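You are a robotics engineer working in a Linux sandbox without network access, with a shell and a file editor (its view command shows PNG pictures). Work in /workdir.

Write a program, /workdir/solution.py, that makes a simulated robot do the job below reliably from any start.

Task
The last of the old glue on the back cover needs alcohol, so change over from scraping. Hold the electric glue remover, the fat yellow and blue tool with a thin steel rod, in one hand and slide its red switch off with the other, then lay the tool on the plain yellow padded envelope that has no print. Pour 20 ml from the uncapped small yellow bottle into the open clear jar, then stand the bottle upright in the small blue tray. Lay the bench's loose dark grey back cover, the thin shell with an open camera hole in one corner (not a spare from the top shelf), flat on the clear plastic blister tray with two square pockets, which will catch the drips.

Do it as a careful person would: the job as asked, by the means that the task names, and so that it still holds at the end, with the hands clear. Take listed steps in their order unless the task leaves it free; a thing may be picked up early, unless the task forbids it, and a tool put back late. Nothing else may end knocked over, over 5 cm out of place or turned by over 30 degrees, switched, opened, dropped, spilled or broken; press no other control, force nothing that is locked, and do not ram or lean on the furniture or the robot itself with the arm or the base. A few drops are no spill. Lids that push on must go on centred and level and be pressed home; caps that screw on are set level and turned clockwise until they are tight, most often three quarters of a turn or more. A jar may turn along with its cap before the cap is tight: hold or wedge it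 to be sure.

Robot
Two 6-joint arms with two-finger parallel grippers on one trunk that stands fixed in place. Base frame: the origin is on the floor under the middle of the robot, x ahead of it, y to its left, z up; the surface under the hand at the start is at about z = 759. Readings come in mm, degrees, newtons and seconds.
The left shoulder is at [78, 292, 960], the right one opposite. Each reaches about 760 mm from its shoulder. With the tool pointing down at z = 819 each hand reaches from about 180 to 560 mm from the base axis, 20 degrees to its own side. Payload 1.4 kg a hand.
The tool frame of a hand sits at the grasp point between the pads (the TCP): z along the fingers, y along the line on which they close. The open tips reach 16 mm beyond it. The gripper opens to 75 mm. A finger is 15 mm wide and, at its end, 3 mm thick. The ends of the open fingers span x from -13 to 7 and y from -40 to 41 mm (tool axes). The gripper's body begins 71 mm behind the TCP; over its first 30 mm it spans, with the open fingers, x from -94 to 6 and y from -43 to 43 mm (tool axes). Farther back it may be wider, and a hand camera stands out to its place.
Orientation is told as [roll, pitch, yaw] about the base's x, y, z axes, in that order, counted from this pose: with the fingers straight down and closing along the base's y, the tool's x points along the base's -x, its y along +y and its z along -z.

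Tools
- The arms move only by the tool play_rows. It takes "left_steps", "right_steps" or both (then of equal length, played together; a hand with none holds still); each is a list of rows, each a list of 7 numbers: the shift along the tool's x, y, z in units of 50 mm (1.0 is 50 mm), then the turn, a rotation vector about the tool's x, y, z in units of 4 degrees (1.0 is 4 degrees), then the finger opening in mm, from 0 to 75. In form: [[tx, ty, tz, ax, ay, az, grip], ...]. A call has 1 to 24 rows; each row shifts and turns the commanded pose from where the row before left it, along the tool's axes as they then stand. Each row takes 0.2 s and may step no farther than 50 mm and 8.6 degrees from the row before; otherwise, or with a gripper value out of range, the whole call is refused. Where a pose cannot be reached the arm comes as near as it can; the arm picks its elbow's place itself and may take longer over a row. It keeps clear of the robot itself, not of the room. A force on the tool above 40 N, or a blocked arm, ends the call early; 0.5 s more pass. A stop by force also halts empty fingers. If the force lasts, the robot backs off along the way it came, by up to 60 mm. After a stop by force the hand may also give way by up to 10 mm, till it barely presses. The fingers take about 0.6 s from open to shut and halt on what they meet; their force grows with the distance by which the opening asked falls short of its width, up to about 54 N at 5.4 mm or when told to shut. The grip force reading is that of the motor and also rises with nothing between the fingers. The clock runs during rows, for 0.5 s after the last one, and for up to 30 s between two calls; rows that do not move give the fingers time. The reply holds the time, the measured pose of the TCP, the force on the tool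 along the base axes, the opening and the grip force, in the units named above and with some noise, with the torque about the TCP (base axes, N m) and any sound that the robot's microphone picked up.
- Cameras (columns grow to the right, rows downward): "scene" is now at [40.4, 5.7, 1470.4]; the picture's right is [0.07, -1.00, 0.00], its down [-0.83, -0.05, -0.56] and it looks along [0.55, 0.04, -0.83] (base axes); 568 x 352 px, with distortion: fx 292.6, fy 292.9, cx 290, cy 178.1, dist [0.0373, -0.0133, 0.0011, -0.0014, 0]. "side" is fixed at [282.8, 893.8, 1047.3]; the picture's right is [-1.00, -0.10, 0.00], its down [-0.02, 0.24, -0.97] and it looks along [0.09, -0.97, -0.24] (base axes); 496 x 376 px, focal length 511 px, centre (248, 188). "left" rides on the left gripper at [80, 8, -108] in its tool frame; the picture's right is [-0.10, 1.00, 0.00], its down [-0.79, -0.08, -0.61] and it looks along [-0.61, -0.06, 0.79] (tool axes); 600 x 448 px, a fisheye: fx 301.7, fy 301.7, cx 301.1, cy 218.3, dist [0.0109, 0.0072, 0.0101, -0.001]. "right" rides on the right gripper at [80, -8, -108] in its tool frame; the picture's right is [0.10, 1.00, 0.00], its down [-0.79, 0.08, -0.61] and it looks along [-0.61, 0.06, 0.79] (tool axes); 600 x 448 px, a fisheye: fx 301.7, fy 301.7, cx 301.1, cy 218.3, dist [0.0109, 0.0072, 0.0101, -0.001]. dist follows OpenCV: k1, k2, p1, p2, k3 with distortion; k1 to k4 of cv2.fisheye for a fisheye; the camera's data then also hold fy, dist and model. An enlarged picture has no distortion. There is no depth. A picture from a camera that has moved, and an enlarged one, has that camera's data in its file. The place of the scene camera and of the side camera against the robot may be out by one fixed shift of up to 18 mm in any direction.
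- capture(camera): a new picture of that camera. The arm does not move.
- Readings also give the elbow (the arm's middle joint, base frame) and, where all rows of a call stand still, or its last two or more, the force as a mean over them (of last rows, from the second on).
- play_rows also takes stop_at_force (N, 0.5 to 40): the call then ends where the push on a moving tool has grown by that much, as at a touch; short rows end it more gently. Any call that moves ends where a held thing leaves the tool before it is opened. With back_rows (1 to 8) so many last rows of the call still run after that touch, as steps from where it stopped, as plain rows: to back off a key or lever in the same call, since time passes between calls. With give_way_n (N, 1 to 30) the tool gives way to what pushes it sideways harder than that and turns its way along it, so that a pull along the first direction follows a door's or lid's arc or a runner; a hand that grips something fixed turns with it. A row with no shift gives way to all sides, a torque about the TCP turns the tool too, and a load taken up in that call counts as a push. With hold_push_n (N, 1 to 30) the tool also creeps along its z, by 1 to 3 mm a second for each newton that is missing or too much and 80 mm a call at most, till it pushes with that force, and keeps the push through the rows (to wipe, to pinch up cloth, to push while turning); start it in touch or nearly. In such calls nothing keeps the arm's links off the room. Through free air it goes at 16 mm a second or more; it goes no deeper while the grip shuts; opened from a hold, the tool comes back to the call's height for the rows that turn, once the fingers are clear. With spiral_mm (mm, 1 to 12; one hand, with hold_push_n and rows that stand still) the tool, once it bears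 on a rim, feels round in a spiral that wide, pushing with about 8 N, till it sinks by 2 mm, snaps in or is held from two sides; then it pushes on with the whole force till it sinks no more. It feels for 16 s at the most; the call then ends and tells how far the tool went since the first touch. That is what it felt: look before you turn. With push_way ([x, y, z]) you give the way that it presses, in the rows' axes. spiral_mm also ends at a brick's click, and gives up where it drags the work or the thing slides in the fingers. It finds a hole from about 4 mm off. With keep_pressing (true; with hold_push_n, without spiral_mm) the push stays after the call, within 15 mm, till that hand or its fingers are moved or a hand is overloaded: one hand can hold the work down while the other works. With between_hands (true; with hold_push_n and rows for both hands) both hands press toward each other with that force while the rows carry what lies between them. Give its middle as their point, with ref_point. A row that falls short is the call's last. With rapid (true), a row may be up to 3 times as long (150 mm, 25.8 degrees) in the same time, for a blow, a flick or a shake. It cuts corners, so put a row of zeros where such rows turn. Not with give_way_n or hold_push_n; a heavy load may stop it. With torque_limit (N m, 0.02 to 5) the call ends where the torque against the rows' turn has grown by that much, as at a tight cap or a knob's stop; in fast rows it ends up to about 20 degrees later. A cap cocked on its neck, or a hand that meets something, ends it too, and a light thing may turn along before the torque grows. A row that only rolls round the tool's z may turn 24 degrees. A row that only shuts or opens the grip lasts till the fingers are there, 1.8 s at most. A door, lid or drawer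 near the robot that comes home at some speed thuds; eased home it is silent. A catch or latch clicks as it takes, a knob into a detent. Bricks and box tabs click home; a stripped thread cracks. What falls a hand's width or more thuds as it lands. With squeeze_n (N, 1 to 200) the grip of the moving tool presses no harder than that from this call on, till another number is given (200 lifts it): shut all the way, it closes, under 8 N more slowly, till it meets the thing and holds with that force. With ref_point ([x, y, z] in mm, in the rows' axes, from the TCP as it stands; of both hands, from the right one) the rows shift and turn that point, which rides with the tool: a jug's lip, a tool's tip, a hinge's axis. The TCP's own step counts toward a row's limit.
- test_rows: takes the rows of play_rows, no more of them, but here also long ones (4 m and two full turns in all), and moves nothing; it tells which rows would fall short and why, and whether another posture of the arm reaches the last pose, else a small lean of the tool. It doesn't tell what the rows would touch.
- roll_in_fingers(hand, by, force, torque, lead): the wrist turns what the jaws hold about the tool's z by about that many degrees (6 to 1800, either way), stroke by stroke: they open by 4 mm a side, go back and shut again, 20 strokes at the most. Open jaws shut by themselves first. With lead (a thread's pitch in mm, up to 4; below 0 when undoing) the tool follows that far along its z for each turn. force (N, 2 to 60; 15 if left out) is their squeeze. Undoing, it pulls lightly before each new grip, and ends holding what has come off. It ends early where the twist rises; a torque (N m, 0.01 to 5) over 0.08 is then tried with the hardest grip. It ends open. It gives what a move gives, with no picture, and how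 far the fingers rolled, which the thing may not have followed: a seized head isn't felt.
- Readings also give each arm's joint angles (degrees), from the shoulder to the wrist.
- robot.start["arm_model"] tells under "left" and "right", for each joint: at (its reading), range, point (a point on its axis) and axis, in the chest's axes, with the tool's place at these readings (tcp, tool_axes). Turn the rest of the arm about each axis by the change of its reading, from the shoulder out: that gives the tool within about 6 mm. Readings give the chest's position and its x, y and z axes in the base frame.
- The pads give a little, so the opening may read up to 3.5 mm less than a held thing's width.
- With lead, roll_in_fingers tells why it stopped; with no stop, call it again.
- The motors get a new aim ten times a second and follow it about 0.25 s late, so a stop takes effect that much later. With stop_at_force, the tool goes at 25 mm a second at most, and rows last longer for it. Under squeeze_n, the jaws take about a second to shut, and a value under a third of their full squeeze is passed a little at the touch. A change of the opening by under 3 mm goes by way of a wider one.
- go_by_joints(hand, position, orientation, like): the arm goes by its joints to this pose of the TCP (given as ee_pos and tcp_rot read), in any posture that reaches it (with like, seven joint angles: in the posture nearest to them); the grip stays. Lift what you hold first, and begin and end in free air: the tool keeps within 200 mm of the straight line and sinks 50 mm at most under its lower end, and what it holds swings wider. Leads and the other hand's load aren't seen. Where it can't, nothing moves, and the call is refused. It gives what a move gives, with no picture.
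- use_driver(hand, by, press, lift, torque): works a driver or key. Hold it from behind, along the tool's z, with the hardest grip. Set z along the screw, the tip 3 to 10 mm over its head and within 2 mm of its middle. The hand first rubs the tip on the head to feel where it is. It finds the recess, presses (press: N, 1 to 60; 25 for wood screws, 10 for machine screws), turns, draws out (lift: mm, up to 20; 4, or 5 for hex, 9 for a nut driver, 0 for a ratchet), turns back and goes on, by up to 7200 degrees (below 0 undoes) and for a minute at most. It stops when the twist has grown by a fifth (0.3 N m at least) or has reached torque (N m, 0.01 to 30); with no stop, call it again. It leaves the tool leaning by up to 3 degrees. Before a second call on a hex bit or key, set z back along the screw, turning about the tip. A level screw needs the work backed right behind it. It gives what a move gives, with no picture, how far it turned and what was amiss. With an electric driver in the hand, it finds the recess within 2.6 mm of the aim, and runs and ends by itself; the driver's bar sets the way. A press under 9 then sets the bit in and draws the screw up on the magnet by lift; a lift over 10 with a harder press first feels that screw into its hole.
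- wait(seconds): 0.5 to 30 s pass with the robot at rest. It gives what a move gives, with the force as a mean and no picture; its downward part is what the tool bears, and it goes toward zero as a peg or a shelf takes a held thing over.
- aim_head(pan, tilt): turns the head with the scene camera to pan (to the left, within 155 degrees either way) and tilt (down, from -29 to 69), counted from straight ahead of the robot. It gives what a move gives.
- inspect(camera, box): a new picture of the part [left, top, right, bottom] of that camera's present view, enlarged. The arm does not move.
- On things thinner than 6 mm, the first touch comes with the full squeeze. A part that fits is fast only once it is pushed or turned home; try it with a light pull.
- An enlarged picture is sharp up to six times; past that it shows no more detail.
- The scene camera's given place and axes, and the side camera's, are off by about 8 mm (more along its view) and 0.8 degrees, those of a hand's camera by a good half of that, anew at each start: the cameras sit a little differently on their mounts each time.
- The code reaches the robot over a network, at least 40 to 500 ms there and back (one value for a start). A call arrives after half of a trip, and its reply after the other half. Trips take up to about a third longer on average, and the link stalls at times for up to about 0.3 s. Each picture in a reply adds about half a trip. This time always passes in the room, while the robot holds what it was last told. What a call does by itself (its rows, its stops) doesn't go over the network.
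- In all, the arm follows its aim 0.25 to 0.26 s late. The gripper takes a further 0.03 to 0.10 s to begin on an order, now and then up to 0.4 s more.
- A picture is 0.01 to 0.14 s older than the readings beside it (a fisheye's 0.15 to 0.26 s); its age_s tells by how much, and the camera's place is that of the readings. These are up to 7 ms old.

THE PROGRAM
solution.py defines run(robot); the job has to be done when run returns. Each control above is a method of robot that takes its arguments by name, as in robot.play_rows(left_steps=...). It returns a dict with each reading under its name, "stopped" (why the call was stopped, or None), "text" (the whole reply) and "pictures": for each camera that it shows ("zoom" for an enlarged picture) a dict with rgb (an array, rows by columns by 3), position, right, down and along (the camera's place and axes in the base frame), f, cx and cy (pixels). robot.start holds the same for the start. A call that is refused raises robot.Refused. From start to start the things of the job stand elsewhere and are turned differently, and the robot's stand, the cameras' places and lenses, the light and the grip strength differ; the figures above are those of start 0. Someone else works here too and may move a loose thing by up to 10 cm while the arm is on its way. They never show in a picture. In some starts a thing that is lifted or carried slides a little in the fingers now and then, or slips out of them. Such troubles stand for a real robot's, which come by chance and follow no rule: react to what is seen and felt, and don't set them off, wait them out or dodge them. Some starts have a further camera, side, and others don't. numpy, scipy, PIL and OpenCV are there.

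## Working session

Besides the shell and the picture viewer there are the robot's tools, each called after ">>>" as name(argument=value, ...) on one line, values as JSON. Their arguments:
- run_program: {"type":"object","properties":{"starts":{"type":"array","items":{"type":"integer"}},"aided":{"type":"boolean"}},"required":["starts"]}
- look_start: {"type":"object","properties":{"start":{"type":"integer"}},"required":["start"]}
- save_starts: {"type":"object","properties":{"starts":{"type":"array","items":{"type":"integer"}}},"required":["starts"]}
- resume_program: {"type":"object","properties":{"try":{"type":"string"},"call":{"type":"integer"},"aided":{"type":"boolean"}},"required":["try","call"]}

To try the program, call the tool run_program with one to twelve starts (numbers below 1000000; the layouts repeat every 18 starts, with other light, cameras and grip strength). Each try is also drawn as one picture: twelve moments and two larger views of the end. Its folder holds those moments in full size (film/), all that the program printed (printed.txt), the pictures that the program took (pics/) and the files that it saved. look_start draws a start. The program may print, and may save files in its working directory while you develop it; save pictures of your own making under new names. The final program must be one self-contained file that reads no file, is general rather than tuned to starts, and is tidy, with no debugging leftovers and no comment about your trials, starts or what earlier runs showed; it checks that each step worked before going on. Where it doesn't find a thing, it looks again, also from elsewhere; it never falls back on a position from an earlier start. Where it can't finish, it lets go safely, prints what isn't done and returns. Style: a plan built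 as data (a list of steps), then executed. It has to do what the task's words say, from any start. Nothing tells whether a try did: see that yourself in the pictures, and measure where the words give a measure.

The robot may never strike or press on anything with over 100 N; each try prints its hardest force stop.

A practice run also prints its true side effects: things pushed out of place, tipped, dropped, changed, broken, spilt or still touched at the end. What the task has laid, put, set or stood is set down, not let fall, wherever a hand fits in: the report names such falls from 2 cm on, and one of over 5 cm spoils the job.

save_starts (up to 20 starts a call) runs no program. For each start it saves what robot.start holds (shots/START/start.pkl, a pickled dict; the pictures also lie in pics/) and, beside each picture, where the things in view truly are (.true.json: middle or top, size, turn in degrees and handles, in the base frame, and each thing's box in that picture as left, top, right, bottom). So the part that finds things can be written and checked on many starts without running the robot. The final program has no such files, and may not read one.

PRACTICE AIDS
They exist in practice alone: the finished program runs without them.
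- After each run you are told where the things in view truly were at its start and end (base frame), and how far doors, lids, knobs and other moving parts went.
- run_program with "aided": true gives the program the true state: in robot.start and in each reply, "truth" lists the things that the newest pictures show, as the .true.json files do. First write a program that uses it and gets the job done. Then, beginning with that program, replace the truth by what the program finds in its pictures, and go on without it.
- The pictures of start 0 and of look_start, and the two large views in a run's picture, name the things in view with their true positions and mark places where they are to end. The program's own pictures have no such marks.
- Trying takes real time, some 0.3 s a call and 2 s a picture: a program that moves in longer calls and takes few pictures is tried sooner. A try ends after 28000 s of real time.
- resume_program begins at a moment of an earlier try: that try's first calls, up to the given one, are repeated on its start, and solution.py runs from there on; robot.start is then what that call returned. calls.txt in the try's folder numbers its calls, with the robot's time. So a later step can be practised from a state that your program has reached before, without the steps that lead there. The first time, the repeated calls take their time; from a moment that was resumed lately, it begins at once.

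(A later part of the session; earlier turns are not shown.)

```bash
cd /workdir/dev; cat a_geom.py b_arm.py f_plan.py dbg.py
```

```text
from collections import namedtuple

import cv2
import numpy as np
from scipy.spatial import ConvexHull
from scipy.spatial.distance import cdist
from scipy.spatial.transform import Rotation

TABLE = 759.0


class Trouble(Exception):
    """A step cannot be finished."""


# ---------------------------------------------------------------- poses (4 x 4, mm and degrees)

def shift(x=0.0, y=0.0, z=0.0):
    pose = np.eye(4)
    pose[:3, 3] = x, y, z
    return pose


def turn(x=0.0, y=0.0, z=0.0):
    pose = np.eye(4)
    pose[:3, :3] = cv2.Rodrigues(np.radians([x, y, z]))[0]
    return pose


def place(pose):
    return pose[..., :3, 3]


def turning(pose):
    return Rotation.from_matrix(pose[:3, :3]).as_rotvec(degrees=True)


def heading(pose):
    return np.degrees(np.arctan2(pose[1, 0], pose[0, 0]))


def carry(pose, points):
    return np.asarray(points, float) @ np.swapaxes(pose[..., :3, :3], -1, -2) + (
        place(pose) if pose.ndim == 2 else place(pose)[:, None])


def put(pose, point):
    """The same orientation at another place."""
    return shift(*(np.asarray(point) - place(pose))) @ pose


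def upright(pose):
    return shift(*place(pose)) @ turn(z=heading(pose))


def unit(vectors):
    return vectors / (np.linalg.norm(vectors, axis=-1, keepdims=True) + 1e-9)


def straight(start, end, step=20.0, swing=6.0):
    """Poses along the straight way from start to end, without the start."""
    way, angle = place(end) - place(start), turning(inv(start) @ end)
    count = int(np.ceil(max(np.linalg.norm(way) / step, np.linalg.norm(angle) / swing, 1e-6)))
    return [shift(*way * k) @ start @ turn(*angle * k) for k in np.arange(1, count + 1) / count]


def downward(yaw=0.0, lean=0.0):
    """Fingers down, leaning toward the yaw direction; a negative lean lifts the camera."""
    return turn(z=yaw) @ turn(y=-lean) @ DOWN


inv, norm = np.linalg.inv, np.linalg.norm
DOWN = np.diag([-1.0, 1.0, -1.0, 1.0])


# ---------------------------------------------------------------- arms

UPPER_ARM, FOREARM, CRANK, WRIST_LINK = 264.0, 252.2, 13.76, 74.0
WRIST = np.array([-44.0, 0.0, -166.4])      # where the last two joint axes meet, tool frame
LIMITS = np.array([(-80, -40, 26, -85, -76, -115), (80, 120, 168, 85, 76, 115)])
DEEPEST = 28.0                              # how far below its expected height a surface is felt for
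FINGER = np.array([(5, 16, 3), (-6, 16, 3), (-20, -3, 6), (-35, -22, 9), (-48, -35, 16), (-60, -45, 20),
                   (-77, -52, 25), (-94, -55, 26), (-94, -68, 26), (-44, -68, 26), (6, -68, 26),
                   (6, -55, 26), (6, -38, 17), (6, -18, 8), (6, 0, 5)], float)    # x, z, thickness


def hand_spheres(opening, side):
    """The gripper as rows of x, y, z, radius in the tool frame."""
    rows = [(x, s * (opening / 2 + t * outer), z, 0) for x, z, t in FINGER for s in (-1, 1) for outer in (0, 1)]
    rows += [(x, y, z, 0) for x in (6, -19, -44, -69, -94) for y in (-43, -21, 0, 21, 43) for z in (-72, -90)]
    rows += [(-44, 0, -105, 31), (-44, 0, -135, 31), (-44, 0, -166, 42), (-84, 0, -100, 16),
             (80, 8 * side, -108, 18), (50, 6 * side, -110, 8), (20, 4 * side, -112, 8)]
    return np.array(rows, float)


class Arm:
    def __init__(self, link, name):
        self.link, self.name = link, name
        self.side = 1 if name == "left" else -1
        self.shoulder = np.array(link.reading["chest position"]) + [60, 300 * self.side, 0]
        self.bias = np.eye(4)                # the hand's true turn against its reading, as the camera shows it
        self.aim = self.pose
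        self.opening = 75.0

    @property
    def pose(self):
        reading = self.link.reading
        roll, pitch, yaw = reading[self.name + "_tcp_rot"]
        return shift(*reading[self.name + "_ee_pos"]) @ turn(z=yaw) @ turn(y=pitch) @ turn(x=roll) @ DOWN @ self.bias

    @property
    def width(self):
        return self.link.reading[self.name + "_gripper_width"]

    def level_by(self, seen):
        """Correct the hand's tilt by a thing that is known to stand level; returns the thing's corrected pose."""
        before = self.pose
        correction = inv(before) @ put(turn(*np.degrees(np.cross(seen[:3, 2], [0, 0, 1]))) @ before, place(before))
        self.bias, self.aim = self.bias @ correction, self.aim @ correction
        return upright(self.pose @ inv(before) @ seen)

    def joints(self, poses):
        """Joint angles with the elbow up: azimuth, shoulder, elbow, wrist pitch, wrist swing, roll."""
        poses = poses @ inv(self.bias)
        x, z = poses[..., :3, 0], poses[..., :3, 2]
        way = place(poses) + poses[..., :3, :3] @ WRIST - self.shoulder
        out = unit(way * [1, 1, 0])
        across = np.cross([0, 0, 1], out)
        pitch = np.arctan2((z * out).sum(-1), z[..., 2]) % (2 * np.pi)
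        swing = np.arcsin(np.clip((z * across).sum(-1), -1, 1))
        plain = np.cos(pitch)[..., None] * out - np.sin(pitch)[..., None] * [0, 0, 1]
        roll = np.arctan2((np.cross(plain, x) * z).sum(-1), (plain * x).sum(-1))
        reach = (way * out).sum(-1) - 20 - WRIST_LINK * np.sin(pitch)
        rise = way[..., 2] - WRIST_LINK * np.cos(pitch)
        bend = np.arccos(np.clip((reach ** 2 + rise ** 2 - UPPER_ARM ** 2 - FOREARM ** 2)
                                 / (2 * UPPER_ARM * FOREARM), -1, 1))
        upper = np.arctan2(reach, rise) - np.arctan2(FOREARM * np.sin(bend), UPPER_ARM + FOREARM * np.cos(bend))
        elbow = bend + np.radians(CRANK)
        azimuth = np.arctan2(out[..., 1], out[..., 0])
        return np.degrees(np.stack([azimuth, upper, elbow, pitch - upper - elbow, swing, roll], -1))

    def forward(self, q):
        pose = shift(*self.shoulder) @ turn(z=q[0]) @ shift(x=20) @ turn(y=q[1]) @ shift(z=UPPER_ARM)
        pose = pose @ turn(y=q[2] - CRANK) @ shift(z=FOREARM) @ turn(y=q[3] + CRANK) @ shift(z=WRIST_LINK)
        return pose @ turn(x=-q[4]) @ turn(z=q[5]) @ shift(*-WRIST) @ self.bias

    def slack(self, poses):
        """Degrees left to the nearest joint limit or stretched posture."""
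        q = self.joints(np.asarray(poses))
        return np.minimum(q - LIMITS[0], LIMITS[1] - q).min(-1)

    def spheres(self, poses, load):
        """Centres (poses x n x 3) and radii of hand, load, wrist and forearm."""
        own = np.vstack([hand_spheres(self.opening, self.side), load])
        q = np.radians(self.joints(poses))
        out = np.stack([np.cos(q[:, 0]), np.sin(q[:, 0]), 0 * q[:, 0]], -1)

        def along(angle):
            return np.sin(angle)[:, None] * out + np.cos(angle)[:, None] * [0, 0, 1]
        elbow = self.shoulder + 20 * out + UPPER_ARM * along(q[:, 1])
        fore = FOREARM * along(q[:, 1] + q[:, 2] - np.radians(CRANK))
        links = np.stack([elbow + k * fore for k in (0, 0.25, 0.5, 0.75, 1)], 1)
        return np.concatenate([carry(poses, own[:, :3]), links], 1), np.r_[own[:, 3], [50] * 5]

    def arc(self, start, end, step):
        """Poses along the way by joints from start to end, without the start."""
        first, last = np.clip(self.joints(np.array([start, end])), *LIMITS)
        count = int(max(norm(place(end) - place(start)) / step, abs(last - first).max() / step * 5)) + 1
        return [self.forward(first + (last - first) * k / count) for k in range(1, count + 1)]

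    def follow(self, path, opening=None, **options):
        """Play the poses, one a row. Returns False where the arm was stopped or fell short."""
        if opening is not None:
            self.opening = float(opening)
        path = [pose for before, after in zip([self.aim, *path], path) for pose in straight(before, after, 48, 8.4)]
        for first in range(0, len(path), 24):
            rows = []
            for pose in path[first:first + 24]:
                step, self.aim = self.bias @ inv(self.aim) @ pose @ inv(self.bias), pose
                rows.append([*map(float, place(step) / 50), *map(float, turning(step) / 4), self.opening])
            reply = self.link.call("play_rows", **{self.name + "_steps": rows}, **options)
            if reply["stopped"] or "short" in reply["text"]:
                self.aim = self.pose
                return False
        return True

    def move(self, goal, step=20.0, **options):
        return self.follow(straight(self.aim, goal, step, step / 3), **options)

    def grip(self, opening, **options):
        self.follow([self.aim] * 3, opening, **options)

    def toward(self, goal, share):
        """The aim that takes the hand this share of the way from where it reads to the goal."""
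        gap, angle = place(goal) - place(self.pose), turning(goal @ inv(self.pose))
        return put(turn(*share * angle) @ self.aim, place(self.aim) + share * gap)

    def settle(self, goal, within=1.5, step=15.0, tries=6):
        """Go to the goal and take out what the soft joints leave between it and the reading."""
        for _ in range(tries):
            if norm(place(goal) - place(self.pose)) < within and norm(turning(goal @ inv(self.pose))) < 0.6 * within:
                break
            if not self.move(self.toward(goal, 0.9), step) or norm(place(self.aim) - place(self.pose)) > 22:
                break
        return norm(place(goal) - place(self.pose)) < 3 * within + 2

    def lower(self, goal, press=4.0):
        """Sink in short steps until the hand rests on something; returns how far above the goal that is."""
        height, lost, moving = self.pose[2, 3] - goal[2, 3], 0.0, False
        for _ in range(40):
            if height < -DEEPEST or lost >= (press if moving else 22):
                break
            step, aim = np.clip(height / 2.5, 2.0, 10.0), self.toward(goal, 0.6 * (height > 3))
            if not self.move(shift(z=self.aim[2, 3] - aim[2, 3] - step) @ aim, 6):
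                break
            sunk = height - (self.pose[2, 3] - goal[2, 3])
            height, moving = height - sunk, moving or sunk > 0.6 * step
            lost = lost + step - sunk if sunk < 0.4 * step else 0.0
        return height


class Link:
    """The robot and its newest readings."""

    def __init__(self, robot):
        self.robot, self.reading = robot, dict(robot.start)

    def call(self, control, **arguments):
        try:
            reply = getattr(self.robot, control)(**arguments)
        except self.robot.Refused as refusal:
            raise Trouble(f"{control} was refused: {refusal}")
        self.reading.update(reply)
        return reply

    def clear_away(self):
        """Set down what is still held on a free spot, and take the hands out of the way."""
        if self.held:
            arm, name = self.hand, self.held
            self.park(self.other(arm))
            poses = [put(self.things[name], [*place(self.things[name])[:2], TABLE]) @ pose for pose in ROUND]
            goals = [pose @ inv(self.seat) for pose in (poses[:1] if SHAPES[name].turns else poses)]
            goal = goals[self.ease(arm, [[goal] for goal in goals]).argmax()]
            self.travel(arm, shift(z=50) @ goal)
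            arm.lower(shift(z=-15) @ goal)
            self.let_go()
        self.park(*self.arms)


# ---------------------------------------------------------------- the plan

Step = namedtuple("Step", "text holding action arguments")
TOOL, BOTTLE, COVER = ("tool", "envelope"), ("bottle", "tray"), ("cover", "blister")    # a thing and where it goes
PLAN = [
    Step("find the things", None, Job.prepare, ()),
    Step("slide the glue remover's switch off", TOOL, Job.switch_off, ()),
    Step("lay the glue remover on the envelope", TOOL, Job.lay, TOOL),
    Step("pour 20 ml into the jar", BOTTLE, Job.pour, (20,)),
    Step("stand the bottle in the blue tray", BOTTLE, Job.lay, BOTTLE),
    Step("lay the back cover on the blister tray", COVER, Job.lay, COVER),
    Step("take the hands clear", None, Job.clear_away, ()),
]
ATTEMPTS = 5


def carry_out(job, step):
    """Do the step, first picking up what it needs in the hand; returns None, or why it could not be done."""
    for _ in range(ATTEMPTS):
        try:
            if step.holding and job.held != step.holding[0]:
                if job.held:
                    job.clear_away()
                job.take(*step.holding)
            return step.action(job, *step.arguments)
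        except Trouble as trouble:
            reason = str(trouble)
    return reason


def run(robot):
    job = Job(robot)
    for step in PLAN:
        reason = carry_out(job, step)
        if reason:
            print(f"Not done: {step.text} ({reason})")

import pickle, time, traceback, inspect as _i
np.set_printoptions(suppress=True,precision=1,linewidth=200)
LOG=[];TRUTH={};_F=open('log.txt','w');VIEWS=[];_T0=time.time()
def log(*a): print(len(LOG),*a,file=_F,flush=True)
_call=Link.call
def _logged(self,control,**a):
    r=_call(self,control,**a)
    LOG.append((control,a,{k:v for k,v in r.items() if k!='pictures'},{c:{k:v for k,v in p.items() if k!='rgb'} for c,p in r.get('pictures',{}).items()},dict((k,v) for k,v in self.reading.items() if k not in('pictures','truth','text','arm_model'))))
    extra=[l for l in r['text'].split('\n') if l.split(':')[0] not in r or l.startswith('sound')] if control=='play_rows' else []
    if r['stopped'] or extra: log('  #',control,r['stopped'],extra)
    return r
Link.call=_logged
_follow=Arm.follow
def _f(a,path,opening=None,**o):
    ok=_follow(a,path,opening,**o);r=a.link.reading
    log('   mv',a.name[0],[f.function for f in _i.stack(0)[1:4] if f.function not in('move','w')][0],len(path),'at',place(a.pose),'lag',place(a.pose)-place(a.aim),turning(a.pose@inv(a.aim)),'F',r[a.name+'_contact_force'],'w',a.width,r[a.name+'_finger_force'],'t',r['t'])
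    return ok
Arm.follow=_f
def _name(s): return next((k for k,v in [*SHAPES.items(),*(('tool%d'%r,t) for r,t in TOOL_SHAPES.items())] if v is s),'jar' if s.height==64 else 'fingers')
_merit=Shape.merit;_find=Shape.find;_in=[0]
def _save(s,view,P,m,guess=None):
    n=_name(s);im=np.ascontiguousarray((view.rgb[:,:,::-1]*255*(.6+.4*view.clear[...,None])).astype(np.uint8))
    for u in view.pixels(s.dots(P,view)[:,:3]): cv2.circle(im,tuple(int(x*8) for x in np.clip(u,-1e3,1e4)),7,(0,255,0),-1,cv2.LINE_AA,3)
    cv2.putText(im,'%s %.2f'%(n,m),(5,40),0,.7,(0,255,255),2);cv2.imwrite('v%03d_%s.jpg'%(len(LOG),n),im,[1,80])
    who=[f.function for f in _i.stack(0)[2:9] if f.function not in('match','<genexpr>','w')]
    VIEWS.append(dict(n=len(LOG),name=n,pose=view.pose,focal=view.focal,centre=view.centre,P=P,m=m,guess=guess,who=who,gain=getattr(view,'gain',None),clear=cv2.imencode('.png',(view.clear*255).astype(np.uint8))[1]))
    log('see',n,who[0],'%.2f'%m,place(P),'tilt',P[:2,2]*57.3,'yaw %.1f'%heading(P),'' if guess is None else ('d',np.round(place(P)-place(guess),1).tolist()))
def _m(s,view,P):
    m=_merit(s,view,P)
    if not _in[0]:_save(s,view,P,m)
    return m
def _fd(s,view,guess,*a,**k):
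    _in[0]=1;P,m=_find(s,view,guess,*a,**k);_in[0]=0;_save(s,view,P,m,guess);return P,m
Shape.merit=_m;Shape.find=_fd
_view=Camera.view
def _v(c,*p):
    v=_view(c,*p);v.gain=c.gain;return v
Camera.view=_v
def _wrap(n):
    f=getattr(Job,n)
    def w(j,*a,**k):
        log('>>',n,[x if isinstance(x,(str,int,list)) else getattr(x,'name','') for x in a],'cpu %.0f wall %.0f'%(time.process_time(),time.time()-_T0))
        try: r=f(j,*a,**k)
        except Exception as e:
            log('!!',n,repr(e))
            if n in('take','lay','switch_off','pour'):print(len(LOG),n,e)
            raise
        if n=='check_hold' and j.held:G=inv(j.seat);log('   grip',place(G),'z',G[:3,2]*57.3,'y',G[:3,1]*57.3)
        return r
    setattr(Job,n,w)
for _n in('take','lay','switch_off','pour','survey','check_hold','look','park','meter','sweep','roll_back','clear_away','prepare'):_wrap(_n)
PLAN=[s._replace(action=getattr(Job,s.action.__name__)) for s in PLAN]
_ss=Job.see_switch
def _s2(j,*a):
    t,s=_ss(j,*a);log('switch',str(s)[0],'tip',place(inv(t)@a[0].pose@shift(z=16)));return t,s
Job.see_switch=_s2
_low=Arm.lower
def _l2(a,*p):
    h=_low(a,*p);log('lowered %.1f'%h);return h
Arm.lower=_l2
_track=Gauge.track;_read=Gauge.read;_J=[]
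def _tr(g,v):
    g.v=v;g.P=_track(g,v);return g.P
def _rd(g):
    j=_J[0]
    try:r=_read(g)
    except Trouble:log('gauge failed');raise
    v=g.v;VIEWS.append(dict(n=len(LOG),name='gauge',pose=v.pose,focal=v.focal,centre=v.centre,P=g.jar,m=g.level,gain=v.gain,clear=cv2.imencode('.png',(v.clear*255).astype(np.uint8))[1]))
    B=j.hand.pose@j.seat;j.last=r-(j.first_volume or r);log('gauge %.2f level %.2f sharp %.2f/%.2f'%(j.last,g.level,g.shape.sharpness(v,g.jar),g.sharpness),'tilt %.1f'%np.degrees(np.arccos(B[2,2])),'t',j.link.reading['t']);return r
Gauge.track=_tr;Gauge.read=_rd
_init=Job.__init__
def _i2(j,r):_J.append(j);_init(j,r)
Job.__init__=_i2
_run=run
def run(robot):
    try:_run(robot)
    except Exception: print(traceback.format_exc()[-900:])
    finally:
        print('ml %.1f'%getattr(_J[0],'last',-1),'calls',len(LOG));log('end cpu %.0f wall %.0f'%(time.process_time(),time.time()-_T0));pickle.dump(LOG,open('log.pkl','wb'));pickle.dump(VIEWS,open('views.pkl','wb'))
```

```bash
cd /workdir/dev; cat c_vision.py d_shapes.py; sed -n 228,258p e_job.py; tail -8 f_plan.py
```

```text
# ---------------------------------------------------------------- pictures and shapes

def rounded(length, width, radius, z=0.0, x=0.0, y=0.0):
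    """A closed, level outline with round corners."""
    angles = (np.arange(49) + 0.5) * np.pi / 24
    circle = np.stack([np.cos(angles), np.sin(angles)], 1)
    flat = radius * circle + np.sign(circle) * [length / 2 - radius, width / 2 - radius] + [x, y]
    return np.c_[flat, np.full(49, z)]


def ring(radius, z):
    return rounded(2 * radius, 2 * radius, radius, z)


def area(length, width, z, x=0.0, y=0.0):
    """Points that fill a level rectangle."""
    xs, ys = (np.linspace(-size / 2, size / 2, int(np.clip(size / 3, 2, 12))) for size in (length, width))
    return np.array([(x + a, y + b, z) for a in xs for b in ys])


def dotted(line, spacing=2.0):
    """Evenly spaced points on a polyline, each with its direction: rows of six numbers."""
    line = np.asarray(line, float)
    lengths = np.r_[0, np.cumsum(norm(np.diff(line, axis=0), axis=1))]
    marks = np.linspace(0, lengths[-1], int(lengths[-1] / spacing) + 2)
    dots = np.stack([np.interp(marks, lengths, line[:, k]) for k in range(3)], 1)
    return np.c_[(dots[1:] + dots[:-1]) / 2, unit(np.diff(dots, axis=0))]


def ramp(values, low, high):
    return np.clip((values - low) / (high - low), 0, 1)


def edge_field(rgb, smooth):
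    """Per pixel, the squared colour gradient as a complex number (two channels)."""
    lab = cv2.GaussianBlur(cv2.cvtColor(rgb, cv2.COLOR_RGB2Lab), (0, 0), 0.8) * np.float32([1, 1.3, 1.3])
    gx, gy = (cv2.Sobel(lab, -1, k, 1 - k, scale=0.125) for k in (1, 0))
    return cv2.GaussianBlur(np.dstack([(gx * gx - gy * gy).sum(2), 2 * (gx * gy).sum(2)]), (0, 0), smooth)


def tint(rgb, colour):
    """How well each pixel of a white-balanced picture has the colour, from 0 to 1."""
    hue, sat, value = cv2.split(cv2.cvtColor(rgb, cv2.COLOR_RGB2HSV))
    if colour in HUES:
        middle, spread, least = HUES[colour]
        return ramp(abs((hue - middle + 180) % 360 - 180), spread + 4, spread) * ramp(sat, least - 0.1, least) * ramp(
            value, 0.12, 0.2)
    if colour == "slate":
        return ramp((rgb[..., 2] - rgb[..., 0]) / (value + 0.05), 0.03, 0.1) * ramp(sat, 0.55, 0.45)
    if colour == "pale":
        return ramp(value, 0.5, 0.62) * ramp(sat, 0.45, 0.35)
    if colour == "glint":
        peaks = cv2.morphologyEx(value, cv2.MORPH_TOPHAT, np.ones((7, 7))) * ramp(sat, 0.35, 0.2)
        return ramp(cv2.GaussianBlur(peaks, (0, 0), 3), 0.015, 0.05)
    return ramp(value, 0.24, 0.16)


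HUES = {"yellow": (49, 11, 0.5), "blue": (224, 20, 0.5), "red": (356, 10, 0.6)}     # hue, spread, saturation


class View:
    """A picture without distortion, with the pose of its camera."""

    def __init__(self, rgb, pose, focal, centre):
        self.rgb, self.pose, self.focal, self.centre = np.clip(rgb, 0, 1).astype(np.float32), pose, focal, centre
        self.clear = np.ones(rgb.shape[:2], np.float32)
        self.edges = edge_field(self.rgb, 1.2)

    def pixels(self, points):
        local = carry(inv(self.pose), points)
        return self.centre + self.focal * local[..., :2] / np.maximum(local[..., 2:], 5.0)

    def at_height(self, pose, height):
        """The pose, stood upright where its line of sight meets that height."""
        ray = place(pose) - place(self.pose)
        return upright(shift(*ray * (height - pose[2, 3]) / ray[2]) @ pose)

    def hide(self, points):
        """Ignore the part of the picture behind the convex hull of the points."""
        hull = cv2.convexHull(np.clip(self.pixels(points), -3e4, 3e4).astype(np.int32))
        cv2.fillConvexPoly(self.clear, hull, 0)
        cv2.polylines(self.clear, [hull], True, 0, 9)

    @staticmethod
    def sample(image, pixels):
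        return cv2.remap(image, np.float32(pixels).reshape(len(pixels), -1, 2), None, cv2.INTER_LINEAR)

    def profiles(self, dots, offsets):
        """Edge strength (0 to 1) across each dot at the offsets (mm), with pixels, normals and scale."""
        at = self.pixels(dots[:, :3])
        normal = unit(self.pixels(dots[:, :3] + 0.1 * dots[:, 3:]) - at)[:, ::-1] * [1, -1]
        scale = self.focal / np.maximum(carry(inv(self.pose), dots[:, :3])[:, 2], 5.0)
        across = at[:, None] + (scale[:, None] * normal)[:, None] * offsets[:, None]
        square = np.stack([normal[:, 0] ** 2 - normal[:, 1] ** 2, 2 * normal[:, 0] * normal[:, 1]], 1)
        field = self.sample(self.edges, across)
        power = 3 * (field * square[:, None]).sum(-1) - 2 * norm(field, axis=-1)
        slope = np.sqrt(np.maximum(power, 0))
        return slope / (slope + 1.5) * self.sample(self.clear, across), at, normal, scale


def stitched(views):
    """One view out of several enlargements of the same camera."""
    focal = min(view.focal for view in views)
    corners = np.array([(corner - view.centre) * focal / view.focal
                        for view in views for corner in (0, view.rgb.shape[1::-1])])
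    centre, (columns, rows) = -corners.min(0), np.ptp(corners, axis=0).astype(int)
    rgb = np.zeros((rows, columns, 3), np.float32)
    for view in views:
        scale = focal / view.focal
        cv2.warpAffine(view.rgb, np.c_[scale * np.eye(2), centre - scale * view.centre], (columns, rows), rgb,
                       borderMode=cv2.BORDER_TRANSPARENT)
    return View(rgb, views[0].pose, focal, centre)


class Camera:
    """Takes enlarged, white-balanced pictures. A hand's camera rides on its arm."""

    def __init__(self, link, name, picture, arm=None):
        self.link, self.name, self.arm, self.gain = link, name, arm, None
        self.focal, self.centre = picture["f"], np.array([picture["cx"], picture["cy"]])
        self.size = np.array(picture["rgb"].shape[1::-1])
        pose = shift(*picture["position"])
        pose[:3, :3] = Rotation.from_matrix(np.array([picture[k] for k in ("right", "down", "along")]).T).as_matrix()
        self.seat = inv(arm.pose) @ pose if arm else pose

    @property
    def pose(self):
        return self.arm.pose @ self.seat if self.arm else self.seat

    def pixels(self, local):
        """Roughly where points, given in the camera's axes, lie in the whole picture."""
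        angle = np.arctan2(norm(local[..., :2], axis=-1), local[..., 2])[..., None]
        return self.centre + self.focal * unit(local[..., :2]) * (angle if self.arm else np.tan(angle.clip(0, 1.4)))

    def share_seen(self, hands, points, blockers):
        """For each pose of the hand, how much of the points is in the picture and not behind the blockers."""
        clear = np.zeros(self.size[::-1], np.uint8)
        cv2.circle(clear, tuple(map(int, self.centre)), int(self.focal), 1, -1)
        clear[:6] = clear[-6:] = clear[:, :6] = clear[:, -6:] = 0
        for blocker in blockers:
            cv2.fillConvexPoly(clear, cv2.convexHull(self.pixels(carry(inv(self.seat), blocker)).astype(np.int32)), 0)
        return View.sample(clear, self.pixels(carry(inv(hands @ self.seat), points))).mean(1)

    def view(self, points, margin=0.0):
        """An enlargement of the part of the picture that holds the points, with at most 4 pixels to the mm."""
        spread = margin * np.vstack([np.diag([1, 1, 0.3]), np.diag([-1, -1, -0.3])])
        local = carry(inv(self.pose), (points[:, None] + spread).reshape(-1, 3))
        at = self.pixels(local)
        if self.arm:
            at = np.clip(at, self.centre - 0.85 * self.focal, self.centre + 0.85 * self.focal)
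        low = np.clip(at.min(0), 0, self.size - 60)
        high = np.clip(at.max(0), low + 60, self.size)
        picture = self.link.call("inspect", camera=self.name, box=[int(v) for v in (*low, *high)])["pictures"]["zoom"]
        rgb = picture["rgb"] / 255.0
        if self.gain is None:
            bright = rgb.max(2)
            self.gain = 0.38 / np.median(rgb[(rgb.min(2) > 0.7 * bright) & (bright > np.percentile(bright, 35))], 0)
        scale = min(1.0, 4 * max(local[:, 2].mean(), 100) / picture["f"])
        rgb = cv2.resize(rgb * self.gain, None, fx=scale, fy=scale, interpolation=cv2.INTER_AREA)
        return View(rgb, self.pose, scale * picture["f"], scale * np.array([picture["cx"], picture["cy"]]) - 0.5)


class Shape:
    """What a thing looks like, with the origin in the middle of its foot.

    lines are always visible, bands lie on the first solid, solids are convex and show their outline;
    patches are (colour, weight, points); the shape repeats after `turns` degrees (0 if round);
    extra points only count for keeping clear of things.
    """

    def __init__(self, radius, height, turns, lines=(), bands=(), solids=(), patches=(), extra=()):
        self.radius, self.height, self.turns, self.solids, self.patches = radius, height, turns, solids, patches
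        self.lines, self.bands = (np.vstack([np.zeros((0, 6))] + [dotted(line) for line in group])
                                  for group in (lines, bands))
        self.points = np.vstack([self.lines[::3, :3], *(solid[::2] for solid in solids)])
        self.bulk = np.vstack([self.points[::3], *extra])

    def dots(self, pose, view):
        """The edges that the view should show of the thing at this pose, in the base frame."""
        eye, parts = place(inv(pose) @ view.pose), [self.lines]
        if len(self.bands):
            hull = ConvexHull(self.solids[0]).equations
            outward = hull[(self.bands[:, :3] @ hull[:, :3].T + hull[:, 3]).argmax(1), :3]
            parts.append(self.bands[(outward * unit(eye - self.bands[:, :3])).sum(1) > 0.2])
        for solid in self.solids:
            corners = cv2.convexHull(np.float32(view.pixels(carry(pose, solid))), returnPoints=False)[:, 0]
            parts.append(dotted(solid[np.r_[corners, corners[0]]]))
        dots = np.vstack(parts)
        return np.c_[carry(pose, dots[:, :3]), dots[:, 3:] @ pose[:3, :3].T]

    def search(self, view, guess, reach, swing, count):
        """Likely (score, pose) within reach (x, y) and swing of the guess, from the view flattened layer by layer."""
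        cell, pad = 2.0, int(self.radius / 2) + 14
        xs, ys = (cell * np.arange(-(size // cell) - pad, size // cell + pad + 1) for size in np.broadcast_to(reach, 2))
        fine = np.dstack(np.meshgrid(*(v[0] + cell * (np.arange(2 * len(v)) / 2 - 0.25) for v in (xs, ys))))

        def layer(image, z, measure):
            pixels = view.pixels(carry(guess, np.dstack([fine, np.full(fine.shape[:2], z)])))
            clear = cv2.erode(view.sample(view.clear, pixels), np.ones((5, 5)))
            return [cv2.GaussianBlur(cv2.resize(part * clear, (len(xs), len(ys)), interpolation=cv2.INTER_AREA),
                                     (0, 0), 0.9) for part in cv2.split(measure(view.sample(image, pixels)))]

        def directions(rgb):
            field = edge_field(rgb, 1.0)
            return field / (norm(field, axis=2, keepdims=True) + 1.0)

        terms = [(layer(tint(view.rgb, colour), points[:, 2].mean(), np.asarray)[0], points, weight / len(points), None)
                 for colour, weight, points in self.patches]
        levels = np.round(self.lines[:, 2] / 6)
        for dots in (self.lines[levels == level] for level in np.unique(levels)):
            parts = layer(cv2.GaussianBlur(view.rgb, (0, 0), 0.7), dots[:, 2].mean(), directions)
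            terms += [(part, dots, 2 / len(self.lines), wave) for part, wave in zip(parts, (np.cos, np.sin))]
        best, best_yaw = np.full((len(ys), len(xs)), -9.0, np.float32), np.zeros((len(ys), len(xs)))
        swing = min(swing, self.turns / 2)
        for yaw in np.arange(-swing, max(swing, 1), 5):
            score = 0
            for image, points, weight, wave in terms:
                if wave:
                    weight = weight * wave(2 * (np.arctan2(points[:, 4], points[:, 3]) + np.radians(yaw + 90)))
                cells = np.round(carry(turn(z=yaw), points[:, :3]) / cell).astype(int) + pad
                kernel = np.zeros((2 * pad + 1, 2 * pad + 1), np.float32)
                np.add.at(kernel, (cells[:, 1], cells[:, 0]), weight)
                score = score + cv2.filter2D(image, -1, kernel, borderType=cv2.BORDER_CONSTANT)
            best_yaw[score > best], best = yaw, np.maximum(best, score)
        best, best_yaw, found = best[pad:-pad, pad:-pad].copy(), best_yaw[pad:-pad, pad:-pad], []
        for _ in range(count):
            row, column = np.unravel_index(best.argmax(), best.shape)
            pose = guess @ shift(xs[column + pad], ys[row + pad]) @ turn(z=best_yaw[row, column])
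            found.append((best[row, column], pose))
            cv2.circle(best, (int(column), int(row)), 6, -9.0, -1)
        return found

    def find(self, view, guess, reach, swing=180, depths=(-0.06, -0.03, 0, 0.03, 0.06), floor=None):
        """The best pose near the guess and its merit.

        depths are the changes of distance to try, as fractions; floor is the height at which it should stand.
        """
        def rank(pose):
            astray = 0 if floor is None else pose[2, 3] - floor
            return self.merit(view, pose) * (1 + self.sharpness(view, pose)) - (astray / 60) ** 2
        ray = place(guess) - place(view.pose)
        found = [item for depth in depths for item in self.search(view, shift(*ray * depth) @ guess, reach, swing, 4)]
        best = max((self.fit(view, pose) for _, pose in sorted(found, key=lambda item: -item[0])[:8]), key=rank)
        return best, self.merit(view, best)

    def fit(self, view, start, doubt=(30, 30, 10, 3, 3, 20), first=4.0):
        """Lay the edges on the picture's; doubt tells how far the start may be off (mm, degrees, own axes)."""
        doubt, state = np.array(doubt, float), np.zeros(6)

        def posed(values):
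            return start @ shift(*values[:3]) @ turn(*values[3:])

        for spread in np.repeat(np.geomspace(first, 0.5, 6), 2):
            pose, offsets = posed(state), spread * np.linspace(-2.2, 2.2, 45)
            dots = self.dots(pose, view)
            strength, at, normal, scale = view.profiles(dots, offsets)
            peaks = strength * (strength >= np.maximum(np.roll(strength, 1, 1), np.roll(strength, -1, 1)))
            peaks = peaks[:, 1:-1] ** 2 * np.exp(-(offsets[1:-1] / spread) ** 2 / 2)
            gaps, trust = offsets[1:-1][peaks.argmax(1)], ramp(peaks.max(1), 0.02, 0.3)
            own = carry(inv(pose), dots[:, :3])
            slopes = np.stack([((view.pixels(carry(posed(state + nudge), own)) - at) * normal).sum(1) / scale / 0.01
                               for nudge in 0.01 * np.eye(6)], 1)
            step = np.zeros(6)
            for _ in range(4):
                weights = trust / (1 + ((gaps - slopes @ step) / (0.5 * spread)) ** 2) / (2 * spread ** 2)
                step = np.linalg.solve(slopes.T * weights @ slopes + np.diag(doubt ** -2),
                                       slopes.T @ (weights * gaps) - state / doubt ** 2)
            state += step
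        return posed(state)

    def sharpness(self, view, pose):
        """The mean strength of the picture's edges right under the shape's."""
        return view.profiles(self.dots(pose, view), np.zeros(1))[0].mean()

    def merit(self, view, pose):
        """From 0 to 1: how much of the edges and colours the view confirms at this pose."""
        strength, at, _, scale = view.profiles(self.dots(pose, view), np.linspace(-0.7, 0.7, 9))
        seen = view.sample(view.clear, at)[:, 0]
        edges = ramp(strength.max(1), 0.25, 0.45) @ seen / max(seen.sum(), 0.55 * len(seen))
        agree = total = 1e-6
        for colour, weight, points in self.patches:
            at = view.pixels(carry(pose, points))
            seen, has = (view.sample(image, at)[:, 0] for image in (view.clear, tint(view.rgb, colour)))
            agree += abs(weight) * np.mean(seen * (has if weight > 0 else 1 - has))
            total += abs(weight) * np.mean(seen)
        return edges * agree / total


def girdle(x, scale=1.0):
    """The glue remover's cross-section at x; its rod points along +x."""
    circle = ring(1.0, 0.0)[:, :2]
    section = np.sign(circle) * abs(circle) ** 0.7 * [17.7, 12.3] * scale
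    return np.c_[np.full(len(section), x), section[:, 0], section[:, 1] + 12.5]


def fingertips(opening):
    """The outline of both fingers as the hand's own camera sees it, tool frame."""
    inner = np.array([(-35.6, 0, -22), (-26.4, 0, -6), (-20.4, 0, 3), (-14, 0, 10), (-8.6, 0, 16), (-6, 0, 17),
                      (-1.5, 0, 17)])
    outer = np.array([(6, 0.9, 11.3), (6, 2.4, 6.3), (6, 4.3, -5), (6, 6, -14.3), (6, 13.3, -31.7)])
    return Shape(0, 0, 0, lines=[(line + [0, opening / 2, 0]) * [1, s, 1] for line in (inner, outer) for s in (-1, 1)])


def front_arc(radius, z):
    """The part of a ring that faces +x."""
    angles = np.radians(np.arange(-70, 71, 5))
    return np.c_[radius * np.cos(angles), radius * np.sin(angles), np.full(len(angles), z)]


def jar_shape(line):
    """The clear jar, with one more line that shows in it."""
    wall = [ring(27.6, 0), ring(30, 3.5), ring(30, 46), ring(27.9, 53), ring(27.9, 64)]
    return Shape(30, 64, 0, lines=[ring(27.9, 64), ring(25.8, 64), line], solids=[np.vstack(wall)])


def tool_shape(roll):
    """The glue remover as it lies when rolled about its rod; at 0 the switch is on top."""
    own = shift(z=-carry(turn(x=roll), girdle(0) - [0, 0, 12.5])[:, 2].min()) @ turn(x=roll) @ shift(z=-12.5)
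    body = [girdle(x, scale) for x, scale in ((-50.5, 0.25), (-48, 0.66), (-43, 0.93), (-36, 1),
                                              (36, 1), (43, 0.93), (48, 0.78), (50.5, 0.59))]
    slot = [rounded(16.4, 9.3, 0.5, 25, -4.1), [(-14, -7.3, 24.5), (7, -7.3, 24.5)]]
    skin = dotted(girdle(0))
    skin = skin[carry(turn(x=roll), skin[:, 3:])[:, 1] < -0.7, :3]
    blue, yellow = skin[:, 1] < -9, (skin[:, 1] > 6) | (skin[:, 1] > -6) & (skin[:, 2] < 12)
    zones = [("blue", 1, skin[blue], (-10, -3, 4)), ("yellow", 1.5, skin[yellow], (-41, -10, -3, 4)),
             ("pale", 1, skin, (12, 20, 28, 36))]
    return Shape(55, 36 if roll % 180 else 25, 360, lines=[] if roll else slot,
                 bands=[carry(own, line) for line in [girdle(x) for x in (-36, -13.8, 7, 39)] + slot * bool(roll)],
                 solids=[carry(own, np.vstack(body))], extra=[carry(own, (x, 0, 12.5)) for x in (70, 85, 100, 113)],
                 patches=[(colour, weight, carry(own, np.vstack([part + [x, 0, 0] for x in xs])))
                          for colour, weight, part, xs in zones if len(part)])


JAR_RADIUS, FIRST_LEVEL = 28.17, 26.5       # of the liquid in the jar
TOOL_SHAPES = {roll: tool_shape(roll) for roll in (0, 65, -65, 115, -115, 180)}
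SHAPES = {
    "envelope": Shape(98, 3, 180, lines=[rounded(92, 172, 1, 2), rounded(80, 159.5, 4, 3.5)],
                      patches=[("yellow", 1, area(80, 160, 2)), ("yellow", -1, rounded(104, 184, 4, 2))]),
    "cover": Shape(87, 2, 360, lines=[rounded(73, 158, 9, 1.5), rounded(28.3, 39.5, 7, 1.5, -16.3, 52.7)],
                   patches=[("slate", 0.4, area(62, 100, 2, 0, -22)), ("slate", -0.1, area(18, 28, 2, -16, 53))]),
    "blister": Shape(100, 4, 360, lines=[rounded(102.6, 169.5, 7, 1), rounded(94, 160.7, 8, 1),
                                         rounded(87.4, 154, 9, 2.2), rounded(14.4, 14.4, 7.2, 3, -29.4, -65.3),
                                         rounded(33.5, 30.2, 3, 0.6, 4, 35.5), rounded(31.8, 31.6, 3, 0.6, 6, -23.7)],
                     patches=[("glint", 0.5, rounded(72, 130, 5, 3))]),
    "tray": Shape(49, 12, 180, lines=[rounded(80, 56, 6, 12), rounded(74, 50, 3, 12)],
                  patches=[("blue", 1, area(70, 46, 8)), ("blue", -0.5, rounded(100, 76, 10, 8))]),
    "jar": jar_shape(ring(JAR_RADIUS, FIRST_LEVEL)),
    "bottle": Shape(18, 95, 0, lines=[ring(8.7, 95)], solids=[np.vstack([ring(17.5, 0), ring(18, 66), ring(14.5, 72)])],
                    patches=[("yellow", 1, ring(15, 10)), ("yellow", 1, ring(15, 65))]),
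    "cap": Shape(13, 49, 0, solids=[np.vstack([ring(13, 0), ring(13, 22)])],
                 patches=[("dark", 1, ring(7, 12)), ("dark", -1, ring(36, 12))]),
    "tool": TOOL_SHAPES[0],
}
        """Measure how the held thing sits in the fingers; raises where it has left them."""
        arm, name, shape = self.hand, self.held, SHAPES[self.held]
        guess = arm.pose @ self.seat
        if abs(arm.width - HANDLING[name].width) > 12:
            self.things[name] = put(upright(guess), [*place(guess)[:2], TABLE])
            self.held = self.hand = None
            self.fallen.add(name)
            arm.grip(75)
            raise Trouble(f"the {name} is not in the hand")
        view = self.view(arm, carry(guess, shape.points), 15, load=False)
        pose = shape.fit(view, guess, (4, 4, 4, 5, 5, 5))
        merit = shape.merit(view, pose)
        if merit < 0.75:
            pose, merit = max((pose, merit), shape.find(view, guess, 25, 20), key=lambda item: item[1])
        if merit > 0.6:
            self.seat = inv(arm.pose) @ pose


class Gauge:
    """Reads the level in the jar from the side, through the camera of a hand at rest."""
    shape, arc = jar_shape(front_arc(28.05, 3)), dotted(front_arc(JAR_RADIUS, 0))

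    def __init__(self, camera, jar):
        eye = place(inv(jar) @ camera.pose)
        self.camera, self.jar = camera, jar @ turn(z=np.degrees(np.arctan2(eye[1], eye[0])))
        self.level, self.sharpness = FIRST_LEVEL, 1.0

    def track(self, view):
        """Follow the jar as the hand creeps; its double wall allows near misses, so start afresh when in doubt."""
        jar, ray = self.shape.fit(view, self.jar, (1, 1, 1, 0.2, 0.2, 0.1), 1.0), place(self.jar) - place(view.pose)
        if self.shape.sharpness(view, jar) < 0.85 * self.sharpness:


def run(robot):
    job = Job(robot)
    for step in PLAN:
        reason = carry_out(job, step)
        if reason:
            print(f"Not done: {step.text} ({reason})")
```

```bash
cd /workdir/dev; cat sm.py t23.py t25.py t26.py; ls /workdir /workdir/*/ | head -80; grep -n "def stroke" -A22 old/e_job_008.py
```

```text
import sys,re,glob
for run in sorted(sum((glob.glob('/workdir/runs/'+a+'*') for a in sys.argv[1:]),[])):
    out=[];last=None;prev=None
    for l in open(run+'/log.txt'):
        w=l.split()
        if w[1]=='see' and w[3]!='prepare':
            z=re.search(r'\[(.*?)\]',l).group(1).split()[2]
            item=(w[0],w[2][:3],w[3][:2],w[4][1:] if w[4][0]=='0' else '1',z)
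            key=item[1]+':'+item[2] if w[3]!='survey' else 'S'
            if prev and prev[0]==w[0] and key==last and key!='S':
                if item[3]<=prev[3]:continue
                out.pop();last=None if False else last
            t=item[3]+('@%.0f'%(float(z)-759) if w[3] in('spot','watch') and w[2]!='jar' else '')
            if key!=last:out.append(' '+key)
            out.append(t);last=key;prev=item
        elif w[1] in('lowered','switch'):out.append(' <%s %s>'%(w[1][:3],w[2]));last=None
        elif w[1]=='>>' and w[2] in('take','lay','switch_off','pour','roll_back','sweep'):out.append('\n  '+w[0]+' '+w[2].upper());last=None
        elif w[1] in('#','!!'):out.append(' !!'+' '.join(w[2:])[:50]);last=None
        elif w[1]=='gauge' and w[2]!='failed' and float(w[2])>1:out.append((' g' if last!='g' else ' ')+'%.0f'%float(w[2]));last='g'
    print(run.split('/')[-1],''.join(out))
from vt import *
import glob
def glow(view,tool):
    r,g,b=cv2.split(view.rgb)
    lamp=cv2.GaussianBlur(ramp(np.minimum(r,b),.55,.7),(0,0),4)*cv2.GaussianBlur(ramp(g-np.maximum(r,b),.02,.06)*ramp(g,.35,.25),(0,0),4)
    at=view.pixels(carry(tool,[(-36.5,0,25)]))[0];mask=np.zeros(lamp.shape,np.uint8)
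    cv2.circle(mask,tuple(map(int,at)),int(view.focal*22/norm(place(view.pose)-carry(tool,(-36.5,0,25)))),1,-1)
    return (lamp*mask).max()
for run in sorted(glob.glob('/workdir/runs/00[789]*')):
  L=[V for V in views(run) if V['name']=='tool' and V['who'][0]=='see_switch']
  print(run[-10:],' '.join('%s%.0f'%('s'*('stroke' in V['who']),1000*glow(reload(run,V),V['guess'])) for V in L[-14:]))
from vt import *
import re
run='/workdir/runs/'+sys.argv[1];on=False;B=J=None
for l in open(run+'/log.txt'):
    w=l.split()
    if '>> pour' in l:on=True
    if on and '>> lay' in l:break
    if not on:continue
    VS={(V['n'],V['name']):V for V in views(run)}
    if w[1]=='see' and w[2]=='jar' and w[3]=='spot':J=VS[int(w[0]),'jar']['P'];print(' jar',w[4],place(J).round(0),end='')
    if w[1]=='see' and w[2]=='bottle' and J is not None:
        B=VS[int(w[0]),'bottle']['P'];z=B[:3,2];d=unit(np.array([0,0,-1.])-z*-z[2]);lip=carry(B,(0,0,95))+9*d-place(J)-[0,0,64];o=unit(z*[1,1,0])
        print(' lip %.0f %.0f %.0f'%(lip@o,np.cross(o,lip)[2],lip[2]),'tilt %.0f'%np.degrees(np.arccos(z[2])),end='')
    if w[1]=='gauge':print(' [%s g%s t%s %ss]'%(w[0],w[2],w[8],w[10]))
from vt import *
run='/workdir/runs/'+sys.argv[1];ims=[]
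for n in map(int,sys.argv[2:]):
    n=min(k for k in index(run) if k>=n);im=load(run,n)['rgb'][:,:,::-1].copy();cv2.putText(im,str(n),(10,40),0,1.2,(0,255,255),2);ims.append(im)
mont(ims,'/tmp/m.png',4,400)
/workdir:
dev
pics
runs
shots
solution.py
start0
tl.py

/workdir/dev/:
a_geom.py
b_arm.py
c_vision.py
d_shapes.py
dbg.py
ds.py
e_job.py
ed.py
f_plan.py
f_test.py
fitbox.py
lib0.py
mk.sh
mont.py
old
p1.py
p2.py
p3.py
sim.py
simall.sh
sm.py
t.py
t10.py
t11.py
t12.py
t13.py
t14.py
t15.py
t16.py
t17.py
t18.py
t19.py
t2.py
t20.py
t21.py
t22.py
t23.py
t24.py
t25.py
t26.py
t3.py
t4.py
t5.py
t6.py
t7.py
t8.py
t9.py
v.py
vt.py

/workdir/pics/:

/workdir/runs/:
002_start5
003_start5
004_start5
005_start0
005_start1
005_start2
005_start3
005_start4
005_start5
006_start2
007_start2
007_start3
007_start7
008_start14
008_start2
008_start6
008_start7
424:    def stroke(pusher, tool, push, effort):
425-        """Set the fingertip down before the switch, draw it backward over the casing, and lift it off."""
426-        back, aside, start = -tool[:3, 0], tool[:3, 1], tool @ shift(x=7) @ push
427-        pusher.settle(shift(z=14) @ start)
428-        pusher.lower(start, 3 * effort)
429-        for _ in range(int((7 + SWITCH_TRAVEL + 12 * effort) / 4)):
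430-            astray = (place(start) - place(pusher.pose)) @ aside
431-            pusher.move(shift(*4 * back + 0.7 * astray * aside) @ pusher.aim, 2)
432-        pusher.move(shift(*-16 * effort * back + [0, 0, 16]) @ pusher.aim, 8)
433-
434-    def pour_places(self, arm, watcher):
435-        """The best way to tilt the bottle, and the best pose for the other hand to watch the jar from."""
436-        jar, eye = self.things["jar"], self.cameras[watcher].seat
437-        ways = np.array([[jar @ pouring(*pour, tilt) @ inv(self.seat) for tilt in POUR_TILTS] for pour in POURS])
438-        clear = self.gaps("jar", arm.spheres(ways.reshape(-1, 4, 4), self.load(arm))).reshape(len(ways), -1).min(1)
439-        merits = np.minimum(self.ease(arm, ways, "jar"), clear / 14) + 0.6 * self.cameras[arm].share_seen(
440-            ways[:, 2], self.outline("jar"), self.blockers(arm))
441-        options = []
442-        for far in (330, 400, 470):
443-            posts = np.array([jar @ shift(z=30) @ downward(yaw, lean) @ shift(*-place(eye @ shift(z=far)))
444-                              for lean in (24, 16) for yaw in range(0, 360, 15)])
445-            posts = posts[np.argsort(-watcher.slack(posts))[:16]]
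446-            sight = np.array([(*place(eye @ shift(z=depth)), 8) for depth in np.arange(150, far - 45, 20)])
```

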